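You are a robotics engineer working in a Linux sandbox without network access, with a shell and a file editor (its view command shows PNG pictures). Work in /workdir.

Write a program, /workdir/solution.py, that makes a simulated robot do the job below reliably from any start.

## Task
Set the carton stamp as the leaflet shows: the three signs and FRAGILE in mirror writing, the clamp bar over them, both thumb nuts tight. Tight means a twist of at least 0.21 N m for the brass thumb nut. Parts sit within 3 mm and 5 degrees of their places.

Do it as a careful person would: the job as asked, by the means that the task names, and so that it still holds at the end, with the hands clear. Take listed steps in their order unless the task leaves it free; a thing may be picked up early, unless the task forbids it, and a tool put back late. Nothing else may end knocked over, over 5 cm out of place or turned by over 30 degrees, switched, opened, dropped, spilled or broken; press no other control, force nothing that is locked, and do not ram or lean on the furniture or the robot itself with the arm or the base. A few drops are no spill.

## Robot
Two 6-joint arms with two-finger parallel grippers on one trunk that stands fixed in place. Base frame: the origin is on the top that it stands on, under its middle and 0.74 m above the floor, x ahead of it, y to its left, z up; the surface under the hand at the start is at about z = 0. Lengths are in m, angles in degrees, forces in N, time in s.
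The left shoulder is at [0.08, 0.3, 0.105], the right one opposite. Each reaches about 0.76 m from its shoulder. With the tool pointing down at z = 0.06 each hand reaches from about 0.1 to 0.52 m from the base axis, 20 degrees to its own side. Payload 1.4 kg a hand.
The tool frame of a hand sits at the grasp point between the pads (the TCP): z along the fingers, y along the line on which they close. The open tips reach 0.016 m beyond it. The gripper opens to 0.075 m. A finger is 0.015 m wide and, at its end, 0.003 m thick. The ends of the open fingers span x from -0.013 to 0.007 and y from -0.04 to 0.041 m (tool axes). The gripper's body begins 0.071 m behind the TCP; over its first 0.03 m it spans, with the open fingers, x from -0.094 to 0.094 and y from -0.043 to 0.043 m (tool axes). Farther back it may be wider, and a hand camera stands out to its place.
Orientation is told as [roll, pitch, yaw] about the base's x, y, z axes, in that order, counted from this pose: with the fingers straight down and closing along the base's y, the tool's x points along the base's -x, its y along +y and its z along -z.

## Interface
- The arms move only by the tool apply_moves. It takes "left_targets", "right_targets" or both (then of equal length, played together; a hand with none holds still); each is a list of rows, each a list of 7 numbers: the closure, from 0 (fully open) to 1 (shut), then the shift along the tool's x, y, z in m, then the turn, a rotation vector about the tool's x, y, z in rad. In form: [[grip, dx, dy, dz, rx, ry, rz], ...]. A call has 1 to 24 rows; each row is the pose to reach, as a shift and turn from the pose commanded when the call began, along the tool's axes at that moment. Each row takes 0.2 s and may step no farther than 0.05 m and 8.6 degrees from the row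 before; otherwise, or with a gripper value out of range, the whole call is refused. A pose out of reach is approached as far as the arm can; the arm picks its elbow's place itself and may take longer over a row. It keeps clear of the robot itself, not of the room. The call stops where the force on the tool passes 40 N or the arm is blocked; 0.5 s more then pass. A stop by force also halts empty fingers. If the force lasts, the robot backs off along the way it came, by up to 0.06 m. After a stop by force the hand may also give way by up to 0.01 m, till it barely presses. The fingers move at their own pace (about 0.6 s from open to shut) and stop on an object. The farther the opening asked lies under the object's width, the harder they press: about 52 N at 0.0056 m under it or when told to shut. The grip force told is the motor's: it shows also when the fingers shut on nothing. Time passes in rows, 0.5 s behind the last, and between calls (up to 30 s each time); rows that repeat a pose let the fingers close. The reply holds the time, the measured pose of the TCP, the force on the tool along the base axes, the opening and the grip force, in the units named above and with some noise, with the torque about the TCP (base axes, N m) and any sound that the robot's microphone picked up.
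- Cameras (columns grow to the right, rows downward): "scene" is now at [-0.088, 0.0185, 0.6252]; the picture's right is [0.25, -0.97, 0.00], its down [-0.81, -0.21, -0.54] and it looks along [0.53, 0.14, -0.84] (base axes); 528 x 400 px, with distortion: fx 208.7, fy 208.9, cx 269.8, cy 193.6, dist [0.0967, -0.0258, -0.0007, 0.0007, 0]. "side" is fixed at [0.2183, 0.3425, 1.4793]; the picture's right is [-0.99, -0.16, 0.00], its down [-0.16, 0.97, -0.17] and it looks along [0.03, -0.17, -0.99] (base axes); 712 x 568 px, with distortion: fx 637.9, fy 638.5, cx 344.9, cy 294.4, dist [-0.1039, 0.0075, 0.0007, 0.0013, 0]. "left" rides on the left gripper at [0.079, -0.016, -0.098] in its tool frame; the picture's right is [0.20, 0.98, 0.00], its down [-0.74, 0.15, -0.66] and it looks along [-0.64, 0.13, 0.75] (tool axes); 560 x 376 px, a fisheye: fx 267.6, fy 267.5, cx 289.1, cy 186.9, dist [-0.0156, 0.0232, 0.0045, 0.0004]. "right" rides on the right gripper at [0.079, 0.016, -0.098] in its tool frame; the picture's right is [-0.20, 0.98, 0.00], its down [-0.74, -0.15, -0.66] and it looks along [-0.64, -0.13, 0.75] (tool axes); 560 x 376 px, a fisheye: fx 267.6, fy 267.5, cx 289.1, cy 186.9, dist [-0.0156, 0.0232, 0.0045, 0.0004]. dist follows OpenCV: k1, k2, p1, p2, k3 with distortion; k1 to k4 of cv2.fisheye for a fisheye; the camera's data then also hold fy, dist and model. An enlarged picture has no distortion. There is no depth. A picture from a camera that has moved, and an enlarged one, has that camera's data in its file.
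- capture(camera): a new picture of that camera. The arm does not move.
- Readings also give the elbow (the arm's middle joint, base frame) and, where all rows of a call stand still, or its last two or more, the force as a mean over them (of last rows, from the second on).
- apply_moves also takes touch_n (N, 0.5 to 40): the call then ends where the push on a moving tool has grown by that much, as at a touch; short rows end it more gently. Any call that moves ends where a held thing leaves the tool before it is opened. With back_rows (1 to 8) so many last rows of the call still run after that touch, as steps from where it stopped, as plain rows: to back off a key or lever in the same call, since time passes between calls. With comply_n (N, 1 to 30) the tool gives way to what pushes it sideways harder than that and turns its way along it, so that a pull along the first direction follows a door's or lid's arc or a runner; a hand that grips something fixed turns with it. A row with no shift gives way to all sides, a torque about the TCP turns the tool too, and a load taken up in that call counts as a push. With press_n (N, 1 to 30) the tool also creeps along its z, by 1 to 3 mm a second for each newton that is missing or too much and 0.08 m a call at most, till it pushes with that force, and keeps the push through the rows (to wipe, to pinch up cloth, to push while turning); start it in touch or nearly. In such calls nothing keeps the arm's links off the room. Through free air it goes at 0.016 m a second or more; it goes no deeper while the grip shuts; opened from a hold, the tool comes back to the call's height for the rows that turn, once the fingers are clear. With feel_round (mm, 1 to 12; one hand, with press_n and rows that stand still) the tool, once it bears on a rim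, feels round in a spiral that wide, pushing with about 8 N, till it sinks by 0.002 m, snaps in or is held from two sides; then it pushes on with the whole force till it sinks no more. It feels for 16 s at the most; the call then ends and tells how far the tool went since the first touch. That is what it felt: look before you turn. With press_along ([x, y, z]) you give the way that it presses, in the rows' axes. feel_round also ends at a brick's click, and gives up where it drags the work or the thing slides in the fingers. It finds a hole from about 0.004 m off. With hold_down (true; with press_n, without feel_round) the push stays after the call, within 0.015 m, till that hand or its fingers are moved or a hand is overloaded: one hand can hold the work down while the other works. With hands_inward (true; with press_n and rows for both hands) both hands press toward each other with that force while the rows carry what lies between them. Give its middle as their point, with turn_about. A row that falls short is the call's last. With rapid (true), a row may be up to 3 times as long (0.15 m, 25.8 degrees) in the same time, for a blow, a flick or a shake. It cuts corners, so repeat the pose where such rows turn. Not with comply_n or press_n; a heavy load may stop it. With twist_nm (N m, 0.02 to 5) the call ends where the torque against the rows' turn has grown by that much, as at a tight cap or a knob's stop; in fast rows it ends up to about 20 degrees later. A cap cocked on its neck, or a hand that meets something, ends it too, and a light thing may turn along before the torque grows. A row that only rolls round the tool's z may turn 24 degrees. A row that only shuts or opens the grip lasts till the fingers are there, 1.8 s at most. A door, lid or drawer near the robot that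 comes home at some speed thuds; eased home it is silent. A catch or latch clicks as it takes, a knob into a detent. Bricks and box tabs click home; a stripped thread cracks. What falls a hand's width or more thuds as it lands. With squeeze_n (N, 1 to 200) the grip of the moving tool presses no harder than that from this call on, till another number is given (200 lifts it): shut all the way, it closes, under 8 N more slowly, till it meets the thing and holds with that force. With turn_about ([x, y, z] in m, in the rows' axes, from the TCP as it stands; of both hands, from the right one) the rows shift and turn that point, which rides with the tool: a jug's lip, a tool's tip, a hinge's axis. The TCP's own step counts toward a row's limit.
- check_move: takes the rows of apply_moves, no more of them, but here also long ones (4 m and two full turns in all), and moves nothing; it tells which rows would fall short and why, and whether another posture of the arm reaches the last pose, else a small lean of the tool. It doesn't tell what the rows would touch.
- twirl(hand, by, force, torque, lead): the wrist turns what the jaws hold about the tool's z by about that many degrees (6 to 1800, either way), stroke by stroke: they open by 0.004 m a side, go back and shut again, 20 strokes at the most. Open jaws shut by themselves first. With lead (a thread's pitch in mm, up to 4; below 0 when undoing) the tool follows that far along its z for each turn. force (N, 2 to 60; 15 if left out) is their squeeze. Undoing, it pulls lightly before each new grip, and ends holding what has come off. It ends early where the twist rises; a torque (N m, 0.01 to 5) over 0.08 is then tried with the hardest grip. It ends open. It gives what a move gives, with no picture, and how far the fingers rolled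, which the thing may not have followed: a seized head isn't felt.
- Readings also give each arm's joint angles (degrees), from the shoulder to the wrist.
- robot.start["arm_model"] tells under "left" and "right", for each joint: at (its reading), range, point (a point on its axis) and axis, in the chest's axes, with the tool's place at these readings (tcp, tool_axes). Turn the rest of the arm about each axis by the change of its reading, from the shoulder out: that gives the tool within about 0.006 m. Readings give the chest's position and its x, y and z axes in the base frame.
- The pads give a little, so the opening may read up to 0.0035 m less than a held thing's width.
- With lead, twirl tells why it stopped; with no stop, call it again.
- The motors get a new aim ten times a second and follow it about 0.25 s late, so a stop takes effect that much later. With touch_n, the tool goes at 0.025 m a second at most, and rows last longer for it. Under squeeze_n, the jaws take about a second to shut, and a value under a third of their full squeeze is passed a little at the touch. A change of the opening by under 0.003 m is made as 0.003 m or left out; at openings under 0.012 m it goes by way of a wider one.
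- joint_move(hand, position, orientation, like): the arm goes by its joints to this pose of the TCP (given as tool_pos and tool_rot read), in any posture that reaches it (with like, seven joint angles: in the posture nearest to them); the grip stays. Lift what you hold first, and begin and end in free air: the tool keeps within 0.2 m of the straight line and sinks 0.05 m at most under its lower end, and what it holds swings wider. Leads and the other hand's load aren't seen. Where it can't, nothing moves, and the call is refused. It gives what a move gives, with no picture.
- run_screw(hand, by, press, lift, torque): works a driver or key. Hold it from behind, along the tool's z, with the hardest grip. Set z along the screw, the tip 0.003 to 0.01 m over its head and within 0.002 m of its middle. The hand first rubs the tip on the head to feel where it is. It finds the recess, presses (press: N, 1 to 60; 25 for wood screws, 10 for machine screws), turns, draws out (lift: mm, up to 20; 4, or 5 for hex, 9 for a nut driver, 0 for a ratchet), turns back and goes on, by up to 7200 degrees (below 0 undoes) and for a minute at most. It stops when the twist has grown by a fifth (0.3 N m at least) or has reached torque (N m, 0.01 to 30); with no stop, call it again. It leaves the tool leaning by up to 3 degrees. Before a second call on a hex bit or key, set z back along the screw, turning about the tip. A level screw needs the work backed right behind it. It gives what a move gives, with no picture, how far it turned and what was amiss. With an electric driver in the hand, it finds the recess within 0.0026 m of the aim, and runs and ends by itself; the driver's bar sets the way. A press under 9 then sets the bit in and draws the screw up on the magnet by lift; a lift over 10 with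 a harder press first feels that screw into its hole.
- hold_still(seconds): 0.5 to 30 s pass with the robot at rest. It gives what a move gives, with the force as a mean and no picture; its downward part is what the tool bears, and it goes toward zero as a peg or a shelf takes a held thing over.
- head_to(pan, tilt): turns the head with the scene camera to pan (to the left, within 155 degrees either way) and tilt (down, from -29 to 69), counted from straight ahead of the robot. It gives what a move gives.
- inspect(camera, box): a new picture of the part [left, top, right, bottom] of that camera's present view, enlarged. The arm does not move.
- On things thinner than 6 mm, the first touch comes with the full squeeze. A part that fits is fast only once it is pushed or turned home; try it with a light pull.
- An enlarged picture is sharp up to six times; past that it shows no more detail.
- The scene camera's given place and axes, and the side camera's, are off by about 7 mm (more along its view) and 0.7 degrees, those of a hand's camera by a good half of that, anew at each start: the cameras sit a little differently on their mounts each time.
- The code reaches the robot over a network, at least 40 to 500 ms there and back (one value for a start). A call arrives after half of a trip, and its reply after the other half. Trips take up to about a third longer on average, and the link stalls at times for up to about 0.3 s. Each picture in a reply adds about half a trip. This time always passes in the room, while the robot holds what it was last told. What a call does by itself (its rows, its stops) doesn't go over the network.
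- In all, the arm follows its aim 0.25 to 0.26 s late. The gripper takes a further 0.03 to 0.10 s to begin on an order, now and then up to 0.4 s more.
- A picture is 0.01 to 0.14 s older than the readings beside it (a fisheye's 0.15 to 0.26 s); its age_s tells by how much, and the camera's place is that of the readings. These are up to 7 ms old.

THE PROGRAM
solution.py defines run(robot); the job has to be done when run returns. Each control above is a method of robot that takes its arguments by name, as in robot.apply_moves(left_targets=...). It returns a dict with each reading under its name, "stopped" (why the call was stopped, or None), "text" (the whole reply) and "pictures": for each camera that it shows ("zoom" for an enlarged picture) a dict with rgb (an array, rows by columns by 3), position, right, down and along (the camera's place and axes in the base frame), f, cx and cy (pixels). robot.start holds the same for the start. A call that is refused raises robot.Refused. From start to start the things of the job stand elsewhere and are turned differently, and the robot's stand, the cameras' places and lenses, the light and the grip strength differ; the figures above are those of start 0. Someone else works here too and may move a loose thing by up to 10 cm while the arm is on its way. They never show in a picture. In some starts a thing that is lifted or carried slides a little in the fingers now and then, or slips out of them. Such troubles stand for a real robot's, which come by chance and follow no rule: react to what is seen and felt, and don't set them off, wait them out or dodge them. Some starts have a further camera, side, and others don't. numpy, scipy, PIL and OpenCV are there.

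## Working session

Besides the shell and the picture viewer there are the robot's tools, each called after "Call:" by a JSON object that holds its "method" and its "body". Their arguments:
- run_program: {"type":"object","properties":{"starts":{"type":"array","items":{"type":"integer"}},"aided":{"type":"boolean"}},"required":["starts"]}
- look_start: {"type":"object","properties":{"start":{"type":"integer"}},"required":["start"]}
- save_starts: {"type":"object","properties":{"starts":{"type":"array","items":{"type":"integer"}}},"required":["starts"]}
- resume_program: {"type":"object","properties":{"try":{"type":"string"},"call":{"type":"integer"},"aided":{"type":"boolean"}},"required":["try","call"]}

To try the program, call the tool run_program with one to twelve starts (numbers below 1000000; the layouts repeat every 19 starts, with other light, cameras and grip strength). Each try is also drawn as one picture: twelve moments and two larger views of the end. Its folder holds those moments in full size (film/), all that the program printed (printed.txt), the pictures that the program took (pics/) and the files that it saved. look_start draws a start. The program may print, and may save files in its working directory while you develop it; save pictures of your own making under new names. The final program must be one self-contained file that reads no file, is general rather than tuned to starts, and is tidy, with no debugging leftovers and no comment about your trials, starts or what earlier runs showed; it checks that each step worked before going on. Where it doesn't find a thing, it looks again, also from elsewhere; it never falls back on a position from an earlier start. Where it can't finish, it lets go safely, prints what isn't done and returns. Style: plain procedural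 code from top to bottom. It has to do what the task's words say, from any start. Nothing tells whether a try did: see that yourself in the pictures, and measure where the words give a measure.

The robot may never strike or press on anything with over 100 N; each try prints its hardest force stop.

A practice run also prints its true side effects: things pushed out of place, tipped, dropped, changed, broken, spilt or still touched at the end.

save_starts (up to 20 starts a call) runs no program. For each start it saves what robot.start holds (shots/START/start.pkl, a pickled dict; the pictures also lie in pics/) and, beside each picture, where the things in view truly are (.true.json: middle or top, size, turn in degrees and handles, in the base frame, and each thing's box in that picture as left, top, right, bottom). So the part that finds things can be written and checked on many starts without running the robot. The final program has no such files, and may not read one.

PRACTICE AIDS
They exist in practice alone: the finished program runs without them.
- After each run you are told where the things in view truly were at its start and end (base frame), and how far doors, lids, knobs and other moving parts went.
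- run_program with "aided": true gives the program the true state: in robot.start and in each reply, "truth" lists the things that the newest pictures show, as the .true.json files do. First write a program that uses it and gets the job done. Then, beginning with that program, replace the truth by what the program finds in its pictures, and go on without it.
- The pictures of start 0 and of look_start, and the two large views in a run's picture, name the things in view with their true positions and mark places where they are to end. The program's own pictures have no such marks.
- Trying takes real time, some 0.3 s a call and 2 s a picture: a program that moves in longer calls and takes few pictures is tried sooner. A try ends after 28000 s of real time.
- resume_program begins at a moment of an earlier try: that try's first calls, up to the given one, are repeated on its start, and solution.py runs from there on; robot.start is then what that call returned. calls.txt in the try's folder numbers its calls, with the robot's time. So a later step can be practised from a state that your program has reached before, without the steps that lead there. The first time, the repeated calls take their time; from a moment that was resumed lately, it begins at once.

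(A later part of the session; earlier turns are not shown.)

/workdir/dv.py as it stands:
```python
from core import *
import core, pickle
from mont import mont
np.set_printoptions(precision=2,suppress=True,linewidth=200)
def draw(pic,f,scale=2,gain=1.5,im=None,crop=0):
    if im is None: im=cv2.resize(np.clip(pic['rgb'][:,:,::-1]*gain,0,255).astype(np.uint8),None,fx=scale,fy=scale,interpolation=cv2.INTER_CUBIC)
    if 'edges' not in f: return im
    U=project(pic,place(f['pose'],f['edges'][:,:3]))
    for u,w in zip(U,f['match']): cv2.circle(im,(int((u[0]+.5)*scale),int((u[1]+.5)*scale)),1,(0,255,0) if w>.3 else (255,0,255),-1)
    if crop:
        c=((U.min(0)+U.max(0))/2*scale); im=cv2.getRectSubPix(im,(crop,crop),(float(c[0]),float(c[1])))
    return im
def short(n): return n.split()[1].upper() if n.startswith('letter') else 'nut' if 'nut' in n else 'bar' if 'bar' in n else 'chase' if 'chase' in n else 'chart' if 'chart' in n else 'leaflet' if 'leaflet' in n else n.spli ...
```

```bash
cd /workdir && ls && wc -l src/*.py && cat build.sh dev_solution.py xp.py ed.py
```

```text
__pycache__
blk1.py
blk2.py
blk3.py
blk4.py
build.sh
ch1.py
core.py
dev_solution.py
dev_truth.py
dv.py
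ed.py
exlib.py
fit.py
g1.py
g2.py
geo.py
km.py
m1.py
m2.py
m3.py
m4.py
m5.py
m6.py
m7.py
m8.py
m9.py
mont.py
pics
runs
shots
solution.py
src
start0
t1.py
t2.py
t3.py
t4.py
t5.py
t6.py
t7.py
v
xp.py
   20 src/p1_head.py
  292 src/p2_math.py
   63 src/p3_shapes.py
  135 src/p4_models.py
  150 src/p5_arm.py
  196 src/p6_find.py
   68 src/p7_see.py
  172 src/p8_plan.py
  137 src/p9_survey.py
  172 src/pa_grasp.py
  311 src/pb_steps.py
   57 src/pz_run.py
 1773 total
#!/bin/sh
cd /workdir && python3 - <<'P'
import glob
open('core.py','w').write('\n'.join(open(f).read().rstrip('\n')+'\n\n' for f in sorted(glob.glob('src/p*.py'))).rstrip('\n')+'\n')
P
import sys; sys.path.insert(0,'/workdir')
import xp
run=xp.dev_run
from dv import *
import core
V=lambda T:(to_vector(T)*[1e3,1e3,1e3,57.3,57.3,57.3]).round(1)
def dump(w,f='state.pkl'):
    strip=lambda d:{k:v for k,v in d.items() if k not in('robot','reply')}
    def sa(a):
        a=strip(a)
        if 'grasp' in a: a['grasp']={k:v for k,v in a['grasp'].items() if k!='arm'}
        return a
    pickle.dump(dict(strip(w),arms=[sa(a) for a in w['arms']]),open(f,'wb'))
def undump(robot,f):
    w=pickle.load(open(f,'rb')); w['robot']=robot
    for a in w['arms']:
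        a['robot']=robot; a['reply']=robot.start
        if 'grasp' in a: a['grasp']['arm']=a
    return w
def mark(w,tag):
    w['robot'].hold_still(seconds=.5); dump(w,f'state_{tag}.pkl')
import hashlib,sys,copy,os,glob,builtins,time
LOG=[]; STATE={}
def _key(rgb): return hashlib.md5(np.ascontiguousarray(rgb).tobytes()).hexdigest()
def _log(kind,pic,arm=None):
    w=STATE.get('w'); fr=sys._getframe(2)
    e=dict(kind=kind,by=fr.f_code.co_name,up=fr.f_back.f_code.co_name,name=fr.f_locals.get('name'),key=_key(pic['rgb']),pic={k:v for k,v in pic.items() if k not in('rgb','smooth')},truth=STATE.get('truth'),clock=STATE.get('clock'))
    if arm: e['arm']=copy.deepcopy({k:v for k,v in arm.items() if k not in('robot','reply','grasp','lens','sights')})
    if w: e.update(parts=copy.deepcopy(w['parts']),lost=copy.deepcopy(w['lost']),done=list(w['done']),chase=w['chase'])
    LOG.append(e)
def install():
    _shoot,_hz,_nw=core.shoot,core.head_zoom,core.new_world
    def shoot(arm,*a,**k): p=_shoot(arm,*a,**k); _log('hand',p,arm); return p
    def head_zoom(w,*a,**k): p=_hz(w,*a,**k); _log('head',p); return p
    def new_world(r): STATE['w']=_nw(r); return STATE['w']
    core.shoot,core.head_zoom,core.new_world=shoot,head_zoom,new_world
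    core.DEV_MARK=lambda w,tag: dump(w,f"state_{tag.replace(' ','_')}.pkl") or core.print('MARK',tag,STATE['n'])
    f=open('trace.txt','w')
    def pr(*a):
        builtins.print(f"[{STATE.get('n',0)} {STATE.get('clock',0):.0f}]",*a,file=f,flush=True)
        if str(a[0]).split(' ')[0].isupper() and a[0] not in('PLAN','MARK') or str(a[0]).startswith(('Not done','The stamp')): builtins.print(f"[{STATE.get('n',0)}]",*a)
    core.print=pr
class Spy:
    def __init__(s,r): s._r=r; s.start=r.start; s.Refused=r.Refused
    def __getattr__(s,n):
        f=getattr(s._r,n)
        def g(**k):
            STATE['n']=STATE.get('n',0)+1
            r=f(**k); STATE['clock']=r.get('clock',STATE.get('clock',0))
            if r.get('pictures'): STATE['truth']=r.get('truth')
            if r.get('stopped') and 'torque grew' not in r['stopped']: core.print('STOP',n,r['stopped'][:110])
            if n=='apply_moves' and 'short' in r['text']: core.print('SHORT',[l for l in r['text'].split('\n') if 'short' in l],[r[a+'_force'] for a in('left','right') if a+'_targets' in k])
            if n=='check_move' and 'every row is in reach' not in r['text']: core.print('check',r['text'][:200].replace('\n',' '))
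            snd=[l for l in r['text'].split('\n') if 'sound' in l or 'heard' in l]
            if snd: core.print('SOUND',snd)
            return r
        return g
def dev_run(robot):
    install()
    try: core.run(Spy(robot))
    finally: pickle.dump(LOG,open('log.pkl','wb'))
def dev_resume(robot,f,fun,n=0):
    install(); STATE['n']=n; STATE['w']=w=undump(Spy(robot),f)
    try: fun(w)
    finally: pickle.dump(LOG,open('log.pkl','wb'))
def load(run):
    d=f'/workdir/runs/{run}'; L=pickle.load(open(d+'/log.pkl','rb'))
    if not os.path.exists(d+'/index.pkl'): pickle.dump({_key(cv2.imread(f)[:,:,::-1]):f for f in glob.glob(d+'/pics/*.png')},open(d+'/index.pkl','wb'))
    ix=pickle.load(open(d+'/index.pkl','rb'))
    for e in L: e['file']=ix.get(e['key']); e['run']=run
    return L
def picture(e): return dict(e['pic'],rgb=np.ascontiguousarray(cv2.imread(e['file'])[:,:,::-1]))
def sub(p,a,b,c=1):
    p='/workdir/src/'+p; s=open(p).read(); assert a in s,(p,a); open(p,'w').write(s.replace(a,b,c))
def cut(p,a,z,b):
    p='/workdir/src/'+p; s=open(p).read(); i=s.index(a); j=s.index(z,i) if z else len(s); open(p,'w').write(s[:i]+b+s[j:])
```

```bash
cd /workdir && cat src/p1_head.py src/p2_math.py src/p4_models.py; cut -c1-200 src/p3_shapes.py | head -30
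```

```text
"""Sets the carton stamp: three signs, FRAGILE, the clamp bar and two thumb nuts.

The head camera finds the parts. Each arm measures its own errors against the type chase, and
every grasp and every insertion is aimed with the hand camera by fitting the part's known shape
to the edges in the picture. Lengths are in m and angles in degrees unless said otherwise.
"""
import functools
import itertools
import math

import cv2
import numpy as np
from numpy.linalg import inv, norm
from scipy.ndimage import gaussian_filter
from scipy.optimize import least_squares
from scipy.spatial import ConvexHull
from scipy.spatial.transform import Rotation

MM = 0.001

# ---------------------------------------------------------------- poses and cameras


def turn(axis, degrees):
    """Rotation matrix about the axis "x", "y" or "z"."""
    return cv2.Rodrigues(np.eye(3)["xyz".index(axis)] * np.radians(degrees))[0]


def pose(position=(0, 0, 0), rotation=np.eye(3)):
    frame = np.eye(4)
    frame[:3, :3] = rotation
    frame[:3, 3] = position
    return frame


def flat_pose(x, y, yaw=0.0, z=0.0):
    return pose((x, y, z), turn("z", yaw))


def yaw_of(frame):
    return np.degrees(np.arctan2(frame[1, 0] - frame[0, 1], frame[0, 0] + frame[1, 1]))


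def tilt_of(frame):
    return np.degrees(np.arccos(np.clip(frame[2, 2], -1, 1)))


def wrap(degrees, period=360):
    return (degrees + period / 2) % period - period / 2


def raised(frame, height):
    return pose((0, 0, height)) @ frame


def from_vector(vector):
    """Pose from a shift and a rotation vector in rad."""
    return pose(vector[:3], cv2.Rodrigues(np.array(vector[3:], float))[0])


def to_vector(frame):
    return np.r_[frame[:3, 3], Rotation.from_matrix(frame[:3, :3]).as_rotvec()]


def place(frame, points):
    return np.asarray(points) @ frame[:3, :3].T + frame[:3, 3]


def unit(vectors):
    return vectors / (norm(vectors, axis=-1, keepdims=True) + 1e-12)


def camera_pose(picture):
    """The camera's pose in the base frame as the robot tells it."""
    axes = np.array([picture["right"], picture["down"], picture["along"]]).T
    return pose(picture["position"], Rotation.from_matrix(axes).as_matrix())


def project(picture, points):
    """Pixels of points that are given in the camera's frame."""
    x, y, z = points[..., 0], points[..., 1], points[..., 2]
    if picture.get("model") == "fisheye":
        k = picture["dist"]
        radius = np.hypot(x, y) + 1e-12
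        angle = np.arctan2(radius, z)
        a2 = angle * angle
        scale = angle * (1 + a2 * (k[0] + a2 * (k[1] + a2 * (k[2] + a2 * k[3])))) / radius
        a, b = x * scale, y * scale
    else:
        a, b = x / np.maximum(z, 1e-4), y / np.maximum(z, 1e-4)
        if picture.get("model") == "radial":
            k = picture["dist"]
            r2 = np.minimum(a * a + b * b, 3.5)
            scale = 1 + r2 * (k[0] + r2 * (k[1] + r2 * k[4]))
            a, b = (a * scale + 2 * k[2] * a * b + k[3] * (r2 + 2 * a * a),
                    b * scale + k[2] * (r2 + 2 * b * b) + 2 * k[3] * a * b)
    return np.stack([picture["f"] * a + picture["cx"],
                     picture.get("fy", picture["f"]) * b + picture["cy"]], -1)


def in_picture(picture, pixels, border=3):
    height, width = picture["rgb"].shape[:2]
    u, v = pixels[..., 0], pixels[..., 1]
    inside = (u > border) & (v > border) & (u < width - 1 - border) & (v < height - 1 - border)
    if picture.get("model") == "fisheye":
        inside &= np.hypot(u - picture["cx"], v - picture["cy"]) < 1.04 * picture["f"]
    return inside


def smoothed(picture):
    if "smooth" not in picture:
        sigma = 0.7 if "model" in picture else 1.0
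        picture["smooth"] = cv2.GaussianBlur(picture["rgb"].astype(np.float32), (0, 0), sigma)
    return picture["smooth"]


def sample(image, pixels):
    pixels = np.clip(pixels, -10, 10000).astype(np.float32)
    return cv2.remap(image, pixels[..., 0], pixels[..., 1], cv2.INTER_LINEAR,
                     borderMode=cv2.BORDER_REPLICATE)


# ---------------------------------------------------------------- fitting shapes to edges
# An edge point is a row: place (3), tangent (3), outward direction (3), the mix of red, green
# and blue that grows outward across the edge (3; zeros for any change), and a weight.

ANY = (0, 0, 0)
BRIGHTER = (0.2, 0.4, 0.4)
DARKER = (-0.33, -0.33, -0.33)
LESS_RED = (-0.3, 1.0, 0.0)
LESS_YELLOW = (-1.2, 0.0, 1.4)


def line_edges(start, end, outward, colour, step, trim=0.0, weight=1.0):
    start, end = np.array(start, float), np.array(end, float)
    length = norm(end - start)
    count = max(round((length - 2 * trim) / step), 1)
    along = trim + (np.arange(count) + 0.5) / count * (length - 2 * trim)
    tangent = (end - start) / length
    rest = np.r_[tangent, outward, colour, weight]
    return np.c_[start + along[:, None] * tangent, np.tile(rest, (count, 1))]


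def rectangle_edges(centre, half_x, half_y, colour, step, trim, weight=1.0):
    x, y = np.array([half_x, 0, 0]), np.array([0, half_y, 0])
    return np.vstack([line_edges(centre + out - side, centre + out + side, unit(out), colour, step,
                                 trim, weight) for out, side in ((x, y), (-x, y), (y, x), (-y, x))])


def circle_edges(centre, radius, colour, count, weight=1.0):
    angles = np.arange(count) * 2 * np.pi / count
    outward = np.c_[np.cos(angles), np.sin(angles), 0 * angles]
    tangent = np.c_[-outward[:, 1], outward[:, 0], 0 * angles]
    rest = np.tile(np.r_[colour, weight], (count, 1))
    return np.c_[centre + radius * outward, tangent, outward, rest]


def box_edges(half, low, high, rounding, eye, colour, step, creases=False, weight=1.0):
    """The outline of a box with rounded edges as seen from eye, on request with its creases."""
    middle = np.array([0, 0, (low + high) / 2])
    core = np.r_[half, (high - low) / 2] - rounding
    found = []
    for a, b, c in ((0, 1, 2), (1, 0, 2), (2, 0, 1)):
        for sign_b, sign_c in itertools.product((-1, 1), repeat=2):
            tangent, face_b, face_c = np.eye(3)[a], np.eye(3)[b] * sign_b, np.eye(3)[c] * sign_c
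            centre = middle + face_b * core[b] + face_c * core[c]
            facing = [(eye - centre) @ face > 0 for face in (face_b, face_c)]
            if facing[0] != facing[1]:
                bulge = unit(np.cross(tangent, eye - centre))
                bulge *= np.sign(bulge @ (face_b + face_c))
                outward, mix = bulge, colour
            elif facing[0] and creases:
                bulge, outward, mix = unit(face_b + face_c), face_b - face_c, ANY
            else:
                continue
            centre = centre + bulge * rounding
            found.append(line_edges(centre - tangent * core[a], centre + tangent * core[a], outward,
                                    mix, step, 0.5 * MM, weight))
    return np.vstack(found)


def outline_edges(corners, eye, colour, step, trim=0.0, weight=1.0):
    """The outline of a convex solid as seen from eye."""
    hull = ConvexHull(corners)
    facing = hull.equations @ np.r_[eye, 1] > 0
    found = [np.zeros((0, 13))]
    for face, side in zip(*np.nonzero(facing[:, None] & ~facing[hull.neighbors])):
        start, end = corners[np.delete(hull.simplices[face], side)]
        outward = unit(np.cross(end - start, eye - start))
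        outward *= np.sign(outward @ (start - corners.mean(0)))
        found.append(line_edges(start, end, outward, colour, step, trim, weight))
    return np.vstack(found)


def moved_edges(frame, edges):
    rotation = frame[:3, :3].T
    return np.c_[place(frame, edges[:, :3]), edges[:, 3:6] @ rotation, edges[:, 6:9] @ rotation,
                 edges[:, 9:]]


def box_corners(low, high):
    return np.array(list(itertools.product(*zip(low, high))), float)


def hidden(points, eye, solids):
    """Which points lie behind or in one of the convex solids, each given by its corners."""
    behind = np.zeros(len(points), bool)
    for corners in solids:
        planes = ConvexHull(corners).equations
        start = points @ planes[:, :3].T + planes[:, 3]
        rate = (eye - points) @ planes[:, :3].T
        meet = -start / np.where(abs(rate) < 1e-12, 1e-12, rate)
        enter = np.where(rate < 0, meet, 0).max(1)
        leave = np.where(rate >= 0, meet, 1).min(1)
        behind |= np.maximum(enter, 0) < np.minimum(leave, 1)
    return behind


def edge_pixels(picture, edges):
    """Pixels, tangents and outward normals of edges that are given in the camera's frame."""
    pixels = project(picture, edges[:, :3])
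    tangents = unit(project(picture, edges[:, :3] + 1e-4 * edges[:, 3:6]) - pixels)
    outward = project(picture, edges[:, :3] + 1e-4 * edges[:, 6:9]) - pixels
    normals = np.c_[tangents[:, 1], -tangents[:, 0]]
    normals[(normals * outward).sum(1) < 0] *= -1
    return pixels, tangents, normals


def edge_strength(change, level, colour):
    """Relative change of colour per pixel, of the kind that each edge point expects."""
    wanted = (change * colour).sum(-1)
    return np.where(colour.any(-1), wanted, norm(change, axis=-1) * 0.58) / (level + 12)


def fit_shape(picture, shape, start, spread, reaches, solids=(), pivot=None, guess=None, faint=0.06):
    """Fits a shape to the edges in a picture.

    shape(eye) gives the edge points seen from eye. start is the expected pose in the camera's
    frame and spread its uncertainty (3 shifts in m, 3 turns in degrees) about the pivot frame.
    Each of reaches is one search across the edges, in pixels. solids hide what lies behind them.
    The result holds the pose, the share of the edge points that were met, and their number.
    """
    pivot = start if pivot is None else pivot
    local = inv(pivot) @ start
    spread = np.maximum(np.r_[spread[:3], np.radians(spread[3:])], 1e-6)
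    state = np.zeros(6) if guess is None else to_vector(inv(pivot) @ guess @ inv(local))
    image = smoothed(picture)
    result = dict(pose=start, share=0.0, met=0.0)
    for reach in reaches:
        frame = pivot @ from_vector(state) @ local
        edges = shape(inv(frame)[:3, 3])
        seen = moved_edges(frame, edges)
        usable = in_picture(picture, project(picture, seen[:, :3]))
        usable &= ~hidden(seen[:, :3], np.zeros(3), solids)
        if usable.sum() < 8:
            return result
        edges, seen = edges[usable], seen[usable]
        pixels, tangents, normals = edge_pixels(picture, seen)
        offsets = np.arange(-reach - 1.5, reach + 1.6, 0.5)
        across = pixels[:, None] + offsets[:, None] * normals[:, None]
        profile = sum(sample(image, across + k * tangents[:, None]) for k in range(-2, 3)) / 5
        level = profile[:, 2:-2].mean(-1)
        strength = edge_strength((profile[:, 4:] - profile[:, :-4]) / 2, level, edges[:, None, 9:12])
        slope = strength * (level + 12)
        before, here, after = slope[:, :-2], slope[:, 1:-1], slope[:, 2:]
        peaks = (here >= before) & (here > after) & (here > 0)
        places = offsets[3:-3] + 0.25 * (before - after) / np.minimum(before - 2 * here + after, -1e-6)
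        quality = np.where(peaks, np.tanh(strength[:, 1:-1] / faint) ** 2, 0)
        points, index = place(local, edges[:, :3]), np.arange(len(edges))
        finest = max(0.6, 0.17 * MM * picture["f"] / norm(frame[:3, 3]))
        for width in np.maximum(reach * np.array([0.6, 0.4, 0.3, 0.25]), finest):
            shifts = [((project(picture, place(pivot @ from_vector(state + nudge), points)) - pixels)
                       * normals).sum(1) for nudge in np.r_[np.zeros((1, 6)), 1e-5 * np.eye(6)]]
            jacobian = (np.array(shifts[1:]) - shifts[0]).T / 1e-5
            misses = places - shifts[0][:, None]
            matches = quality * np.exp(-0.5 * (misses / width) ** 2)
            best = matches.argmax(1)
            miss, match = misses[index, best], matches[index, best]
            weights = match * edges[:, 12] / max(width, 1.0) ** 2 / 2
            information = jacobian.T @ (jacobian * weights[:, None]) + np.diag(spread ** -2)
            state = state + np.linalg.solve(information, jacobian.T @ (weights * miss) - state / spread ** 2)
        met = match @ edges[:, 12]
        result = dict(pose=pivot @ from_vector(state) @ local, share=met / edges[:, 12].sum(), met=met,
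                      edges=edges, match=match, miss=miss, information=information)
    return result


def likely_turns(picture, edges, reach, count):
    """The turns of the camera that best lay edges (in its frame) on the picture's edges."""
    pixels, _, normals = edge_pixels(picture, edges)
    image = cv2.GaussianBlur(smoothed(picture), (0, 0), 1.3)
    rows, columns = np.indices(image.shape[:2])
    valid = in_picture(picture, np.dstack([columns, rows]))[..., None]
    level = image.mean(-1, keepdims=True) + 12
    border = ((2 * reach + 2,) * 2,) * 2 + ((0, 0),)
    by_u, by_v = (np.pad(cv2.Sobel(image, cv2.CV_32F, *order) / 8 * valid / level, border)
                  for order in ((1, 0), (0, 1)))
    size = 2 * reach + 1
    votes = np.zeros((size, size), np.float32)
    near = ((pixels > -reach) & (pixels < np.array(image.shape[1::-1]) + reach)).all(1)
    for (u, v), normal, edge in zip(np.round(pixels[near]).astype(int) + reach + 2,
                                    normals[near].astype(np.float32), edges[near].astype(np.float32)):
        change = by_u[v:v + size, u:u + size] * normal[0] + by_v[v:v + size, u:u + size] * normal[1]
        strength = change @ edge[9:12] if edge[9:12].any() else abs(change[..., 1])
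        votes += edge[12] * np.clip(strength, -0.025, 0.05)
    turns = []
    for _ in range(count):
        v, u = np.unravel_index(votes.argmax(), votes.shape)
        cv2.circle(votes, (int(u), int(v)), 6, -1e9, -1)
        turns.append(from_vector(np.array([0, 0, 0, reach - v, u - reach, 0]) / picture["f"]))
    return turns

# ---------------------------------------------------------------- the parts' edges


def block_size(name):
    """Half the length and width of the block's foot, and half the length of its top."""
    return np.array((22, 20, 18) if name in SIGNS else (15, 11, 11)) * MM


def glyph_loops(name):
    return [np.array([(up, -right) for right, up in loop]) * MM for loop in GLYPHS[name]]


def glyph_covers(name, points):
    """Which points of the block's xy plane lie on the glyph."""
    inside = np.zeros(len(points), bool)
    x, y = points[:, :1], points[:, 1:2]
    for loop in glyph_loops(name):
        (x0, y0), (x1, y1) = loop.T, np.roll(loop, -1, 0).T
        crossing = ((y0 > y) != (y1 > y)) & (x < x0 + (y - y0) * (x1 - x0) / (y1 - y0 + 1e-12))
        inside ^= crossing.sum(1) % 2 == 1
    return inside


def behind_glyph(name, points, eye):
    covered = np.zeros(len(points), bool)
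    for z in np.linspace(FACE_Z, GLYPH_Z, 4):
        share = (z - points[:, 2:]) / (eye[2] - points[:, 2:])
        covered |= glyph_covers(name, points + share * (eye - points))
    return covered


def block_edges(name, eye, body=1.0):
    """The outline of the raised glyph and, with the weight body, the edges of the wood."""
    half_x, half_y, top_x = block_size(name)
    step = 1.5 * MM if name in SIGNS else 1.0 * MM
    found = []
    for loop in glyph_loops(name):
        for start, end in zip(loop, np.roll(loop, -1, 0)):
            outward = unit(np.array([end[1] - start[1], start[0] - end[0], 0]))
            z = FACE_Z if (eye[:2] - start) @ outward[:2] > 0 else GLYPH_Z
            found.append(line_edges((*start, z), (*end, z), outward, LESS_RED, step, 0.25 * MM))
    edges = np.vstack(found)
    edges = edges[~behind_glyph(name, edges[:, :3] + 0.5 * MM * edges[:, 6:9], eye)]
    if eye[2] < GLYPH_Z:
        edges = edges[:0]
    if not body:
        return edges
    foot = box_edges((half_x, half_y), 0, SHOULDER_Z, FOOT_ROUND, eye, LESS_YELLOW, step, weight=body)
    top_solid = box_corners((-top_x - 0.3 * MM, -half_y - 0.3 * MM, SHOULDER_Z - 2 * MM),
                            (top_x + 0.3 * MM, half_y + 0.3 * MM, FACE_Z + MM))
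    top = box_edges((top_x, half_y), 0, FACE_Z, 0.3 * MM, eye, LESS_YELLOW, step, True, body)
    wood = np.vstack([foot[~hidden(foot[:, :3], eye, [top_solid])], top[top[:, 2] > SHOULDER_Z + MM]])
    return np.vstack([edges, wood[~behind_glyph(name, wood[:, :3], eye)]])


def prism(radius, low, high, count, centre=(0, 0, 0)):
    angles = (np.arange(count) + 0.5) * 2 * np.pi / count
    return centre + np.array([(radius * np.cos(a), radius * np.sin(a), z)
                              for a in angles for z in (low, high)])


def part_box(name):
    """The lowest and the highest corner of the box round a part."""
    if name in GLYPHS:
        half, height = block_size(name)[:2], GLYPH_Z
    else:
        half, height = {"bar": (BAR_HALF, BAR_Z), "chase": (CHASE_HALF, PLATE_Z)}.get(
            name, (np.full(2, NUT_RADIUS), NUT_Z))
    return np.r_[-half, 0], np.r_[half, height]


def part_solids(name):
    """Convex solids that together cover a part."""
    if name in NUTS:
        return [prism(NUT_RADIUS, 0, NUT_Z, 12)]
    knob = [prism(KNOB_RADIUS, BAR_Z, KNOB_Z, 12)] if name == "bar" else []
    return [box_corners(*part_box(name))] + knob


def nut_edges(eye):
    outline = outline_edges(prism(NUT_RADIUS, 0, NUT_Z, 12), eye, LESS_YELLOW, MM, 0.3 * MM)
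    return np.vstack([outline, circle_edges((0, 0, NUT_Z), 4.3 * MM, ANY, 24)])


def bar_edges(eye):
    knob = prism(KNOB_RADIUS, BAR_Z, KNOB_Z - 0.5 * MM, 24)
    flat = box_edges(BAR_HALF, 0, BAR_Z, 0, eye, ANY, 4 * MM, True, 0.6)
    holes = [circle_edges((0, y, BAR_Z), 4.75 * MM, ANY, 24) for y in STUDS[:, 1]]
    return np.vstack([flat[~hidden(flat[:, :3], eye, [knob])], *holes,
                      outline_edges(knob, eye, BRIGHTER, MM)])


def chase_edges(eye, filled=(), covers=()):
    """The rims of the empty pockets, the plate's edges and the glyphs that are set."""
    top = np.array([0, 0, PLATE_Z])
    found = [rectangle_edges(top, *CHASE_HALF, ANY, 4 * MM, 8 * MM, 0.6)]
    solids = [prism(5 * MM, PLATE_Z, STUD_Z, 6, stud) for stud in STUDS] + list(covers)
    for name, pocket in POCKETS.items():
        half_x, half_y, top_x = block_size(name)
        if name in filled:
            glyph = moved_edges(pocket, block_edges(name, place(inv(pocket), eye), 0))[::2]
            glyph[:, 12] = 0.4
            found.append(glyph)
            solids.append(place(pocket, box_corners((-top_x - MM, -half_y - MM, 0),
                                                    (top_x + MM, half_y + MM, FACE_Z - 0.1 * MM))))
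        else:
            found.append(rectangle_edges(np.r_[pocket[:2, 3], PLATE_Z], half_x + 0.25 * MM,
                                         half_y + 0.25 * MM, BRIGHTER, 3 * MM, 1.5 * MM))
    edges = np.vstack(found)
    return edges[~hidden(edges[:, :3], eye, solids)]


def part_edges(name, eye):
    if name in GLYPHS:
        return block_edges(name, eye)
    return bar_edges(eye) if name == "bar" else nut_edges(eye)


def finger_corners(opening, sections, swell=0.0):
    """Both fingers in the tool frame, from sections (z, least x, greatest x, thickness) in mm."""
    corners = np.array([(x, y, z + swell) for z, low, high, thickness in sections
                        for x in (low - swell, high + swell) for y in (0.3 - swell, thickness + swell)])
    return [(corners * MM + (0, opening / 2, 0)) * (1, sign, 1) for sign in (1, -1)]


def fingertip_edges(opening, eye):
    edges = np.vstack([outline_edges(corners, eye, BRIGHTER, 0.7 * MM, 0.3 * MM)
                       for corners in finger_corners(opening, FINGER[:2])])
    return edges[edges[:, 2] > -7 * MM]


def hand_solids(opening):
    """What the hand hides from its own camera, in the tool frame."""
    body = box_corners((-0.1, -0.09, -0.1), (0.022, 0.09, -0.056))
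    return (finger_corners(opening, FINGER[:2], 0.7) + finger_corners(opening, FINGER[1:], 1.5) + [body])
# ---------------------------------------------------------------- the parts

# Outlines of the red faces in mm (right, up) as seen from above; holes run clockwise.
GLYPHS = {
    "F": [[(6.4, 9.15), (-6.6, 9.15), (-6.6, 5.9), (3.6, 5.9), (3.6, 1.6), (-4.5, 1.6), (-4.5, -1.6),
           (3.6, -1.6), (3.6, -9.15), (6.4, -9.15)]],
    "R": [[(6.6, 9.15), (-0.5, 9.15), (-2.6, 8.9), (-4.7, 7.9), (-6.2, 6.4), (-6.9, 4.4), (-6.8, 2.5),
           (-6.2, 0.7), (-4.8, -0.8), (-3, -1.8), (-7.1, -7.8), (-4.7, -9.5), (0.3, -2.2), (3.75, -2.2),
           (3.75, -9.15), (6.6, -9.15)],
          [(3.75, 1.1), (-0.3, 1.1), (-2.6, 1.6), (-4, 2.6), (-4, 4.3), (-2.6, 5.5), (-0.3, 5.9), (3.75, 5.9)]],
    "A": [[(1.65, 9.1), (-1.65, 9.1), (-7.35, -8.4), (-4.65, -9.25), (-3.05, -4.75), (3.05, -4.75),
           (4.65, -9.25), (7.35, -8.4)],
          [(1.9, -1.3), (-1.9, -1.3), (0, 4.6)]],
    "G": [[(-5.9, 5.9), (-3.9, 3.7), (-1.8, 5.4), (0.1, 6), (1.8, 5.6), (3.4, 3.9), (4.3, 1.2), (4.3, -1.3),
           (3.4, -3.8), (1.8, -5.5), (0.1, -6), (-1.7, -5.4), (-3.1, -4), (-4, -2.1), (-0.2, -2), (-0.2, 1.2),
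           (-6.9, 1.2), (-6.8, -3.1), (-5.8, -5.4), (-4.1, -7.5), (-2.1, -8.7), (0.1, -9.1), (2.2, -8.7),
           (4.3, -7.5), (6, -5.4), (7.1, -2.9), (7.4, 0), (7.1, 2.8), (6, 5.5), (4.3, 7.6), (2.2, 8.8),
           (0, 9.2), (-2, 8.9), (-3.9, 7.8)]],
    "I": [[(4, 9.15), (-4, 9.15), (-4, 5.9), (-1.45, 5.9), (-1.45, -5.9), (-4, -5.9), (-4, -9.15), (4, -9.15),
           (4, -5.9), (1.45, -5.9), (1.45, 5.9), (4, 5.9)]],
    "L": [[(6.4, 9.15), (3.55, 9.15), (3.55, -5.9), (-6.7, -5.9), (-6.7, -9.15), (6.4, -9.15)]],
    "E": [[(6.45, 9.15), (-6.7, 9.15), (-6.7, 5.9), (3.6, 5.9), (3.6, 1.6), (-4.5, 1.6), (-4.5, -1.6),
           (3.6, -1.6), (3.6, -5.9), (-6.7, -5.9), (-6.7, -9.15), (6.45, -9.15)]],
    "K": [[(6.1, 9.15), (3.25, 9.15), (3.25, 2.1), (-5.5, 9.4), (-7.6, 6.9), (0.2, 0), (-7.6, -6.9),
           (-5.5, -9.4), (3.25, -2.1), (3.25, -9.15), (6.1, -9.15)]],
    "P": [[(6.5, 9.15), (-1.1, 9.15), (-3.2, 8.8), (-5.2, 7.8), (-6.6, 6.2), (-7.3, 4.3), (-7.3, 2.6),
           (-6.6, 0.8), (-5.1, -0.8), (-3.2, -1.8), (-1.1, -2.2), (3.65, -2.2), (3.65, -9.15), (6.5, -9.15)],
          [(3.65, 1.1), (-1, 1.1), (-3, 1.6), (-4.4, 2.7), (-4.4, 4.2), (-3, 5.4), (-1, 5.9), (3.65, 5.9)]],
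    "glass": [[(8, 14.9), (-8, 14.9), (-8, 6.4), (-7.6, 3.2), (-6.15, 0.3), (-4, -1.7), (-1.5, -2.7),
               (-1.5, -11.2), (-7.6, -14.9), (7.6, -14.9), (1.5, -11.2), (1.5, -2.7), (4, -1.7), (6.15, 0.3),
```

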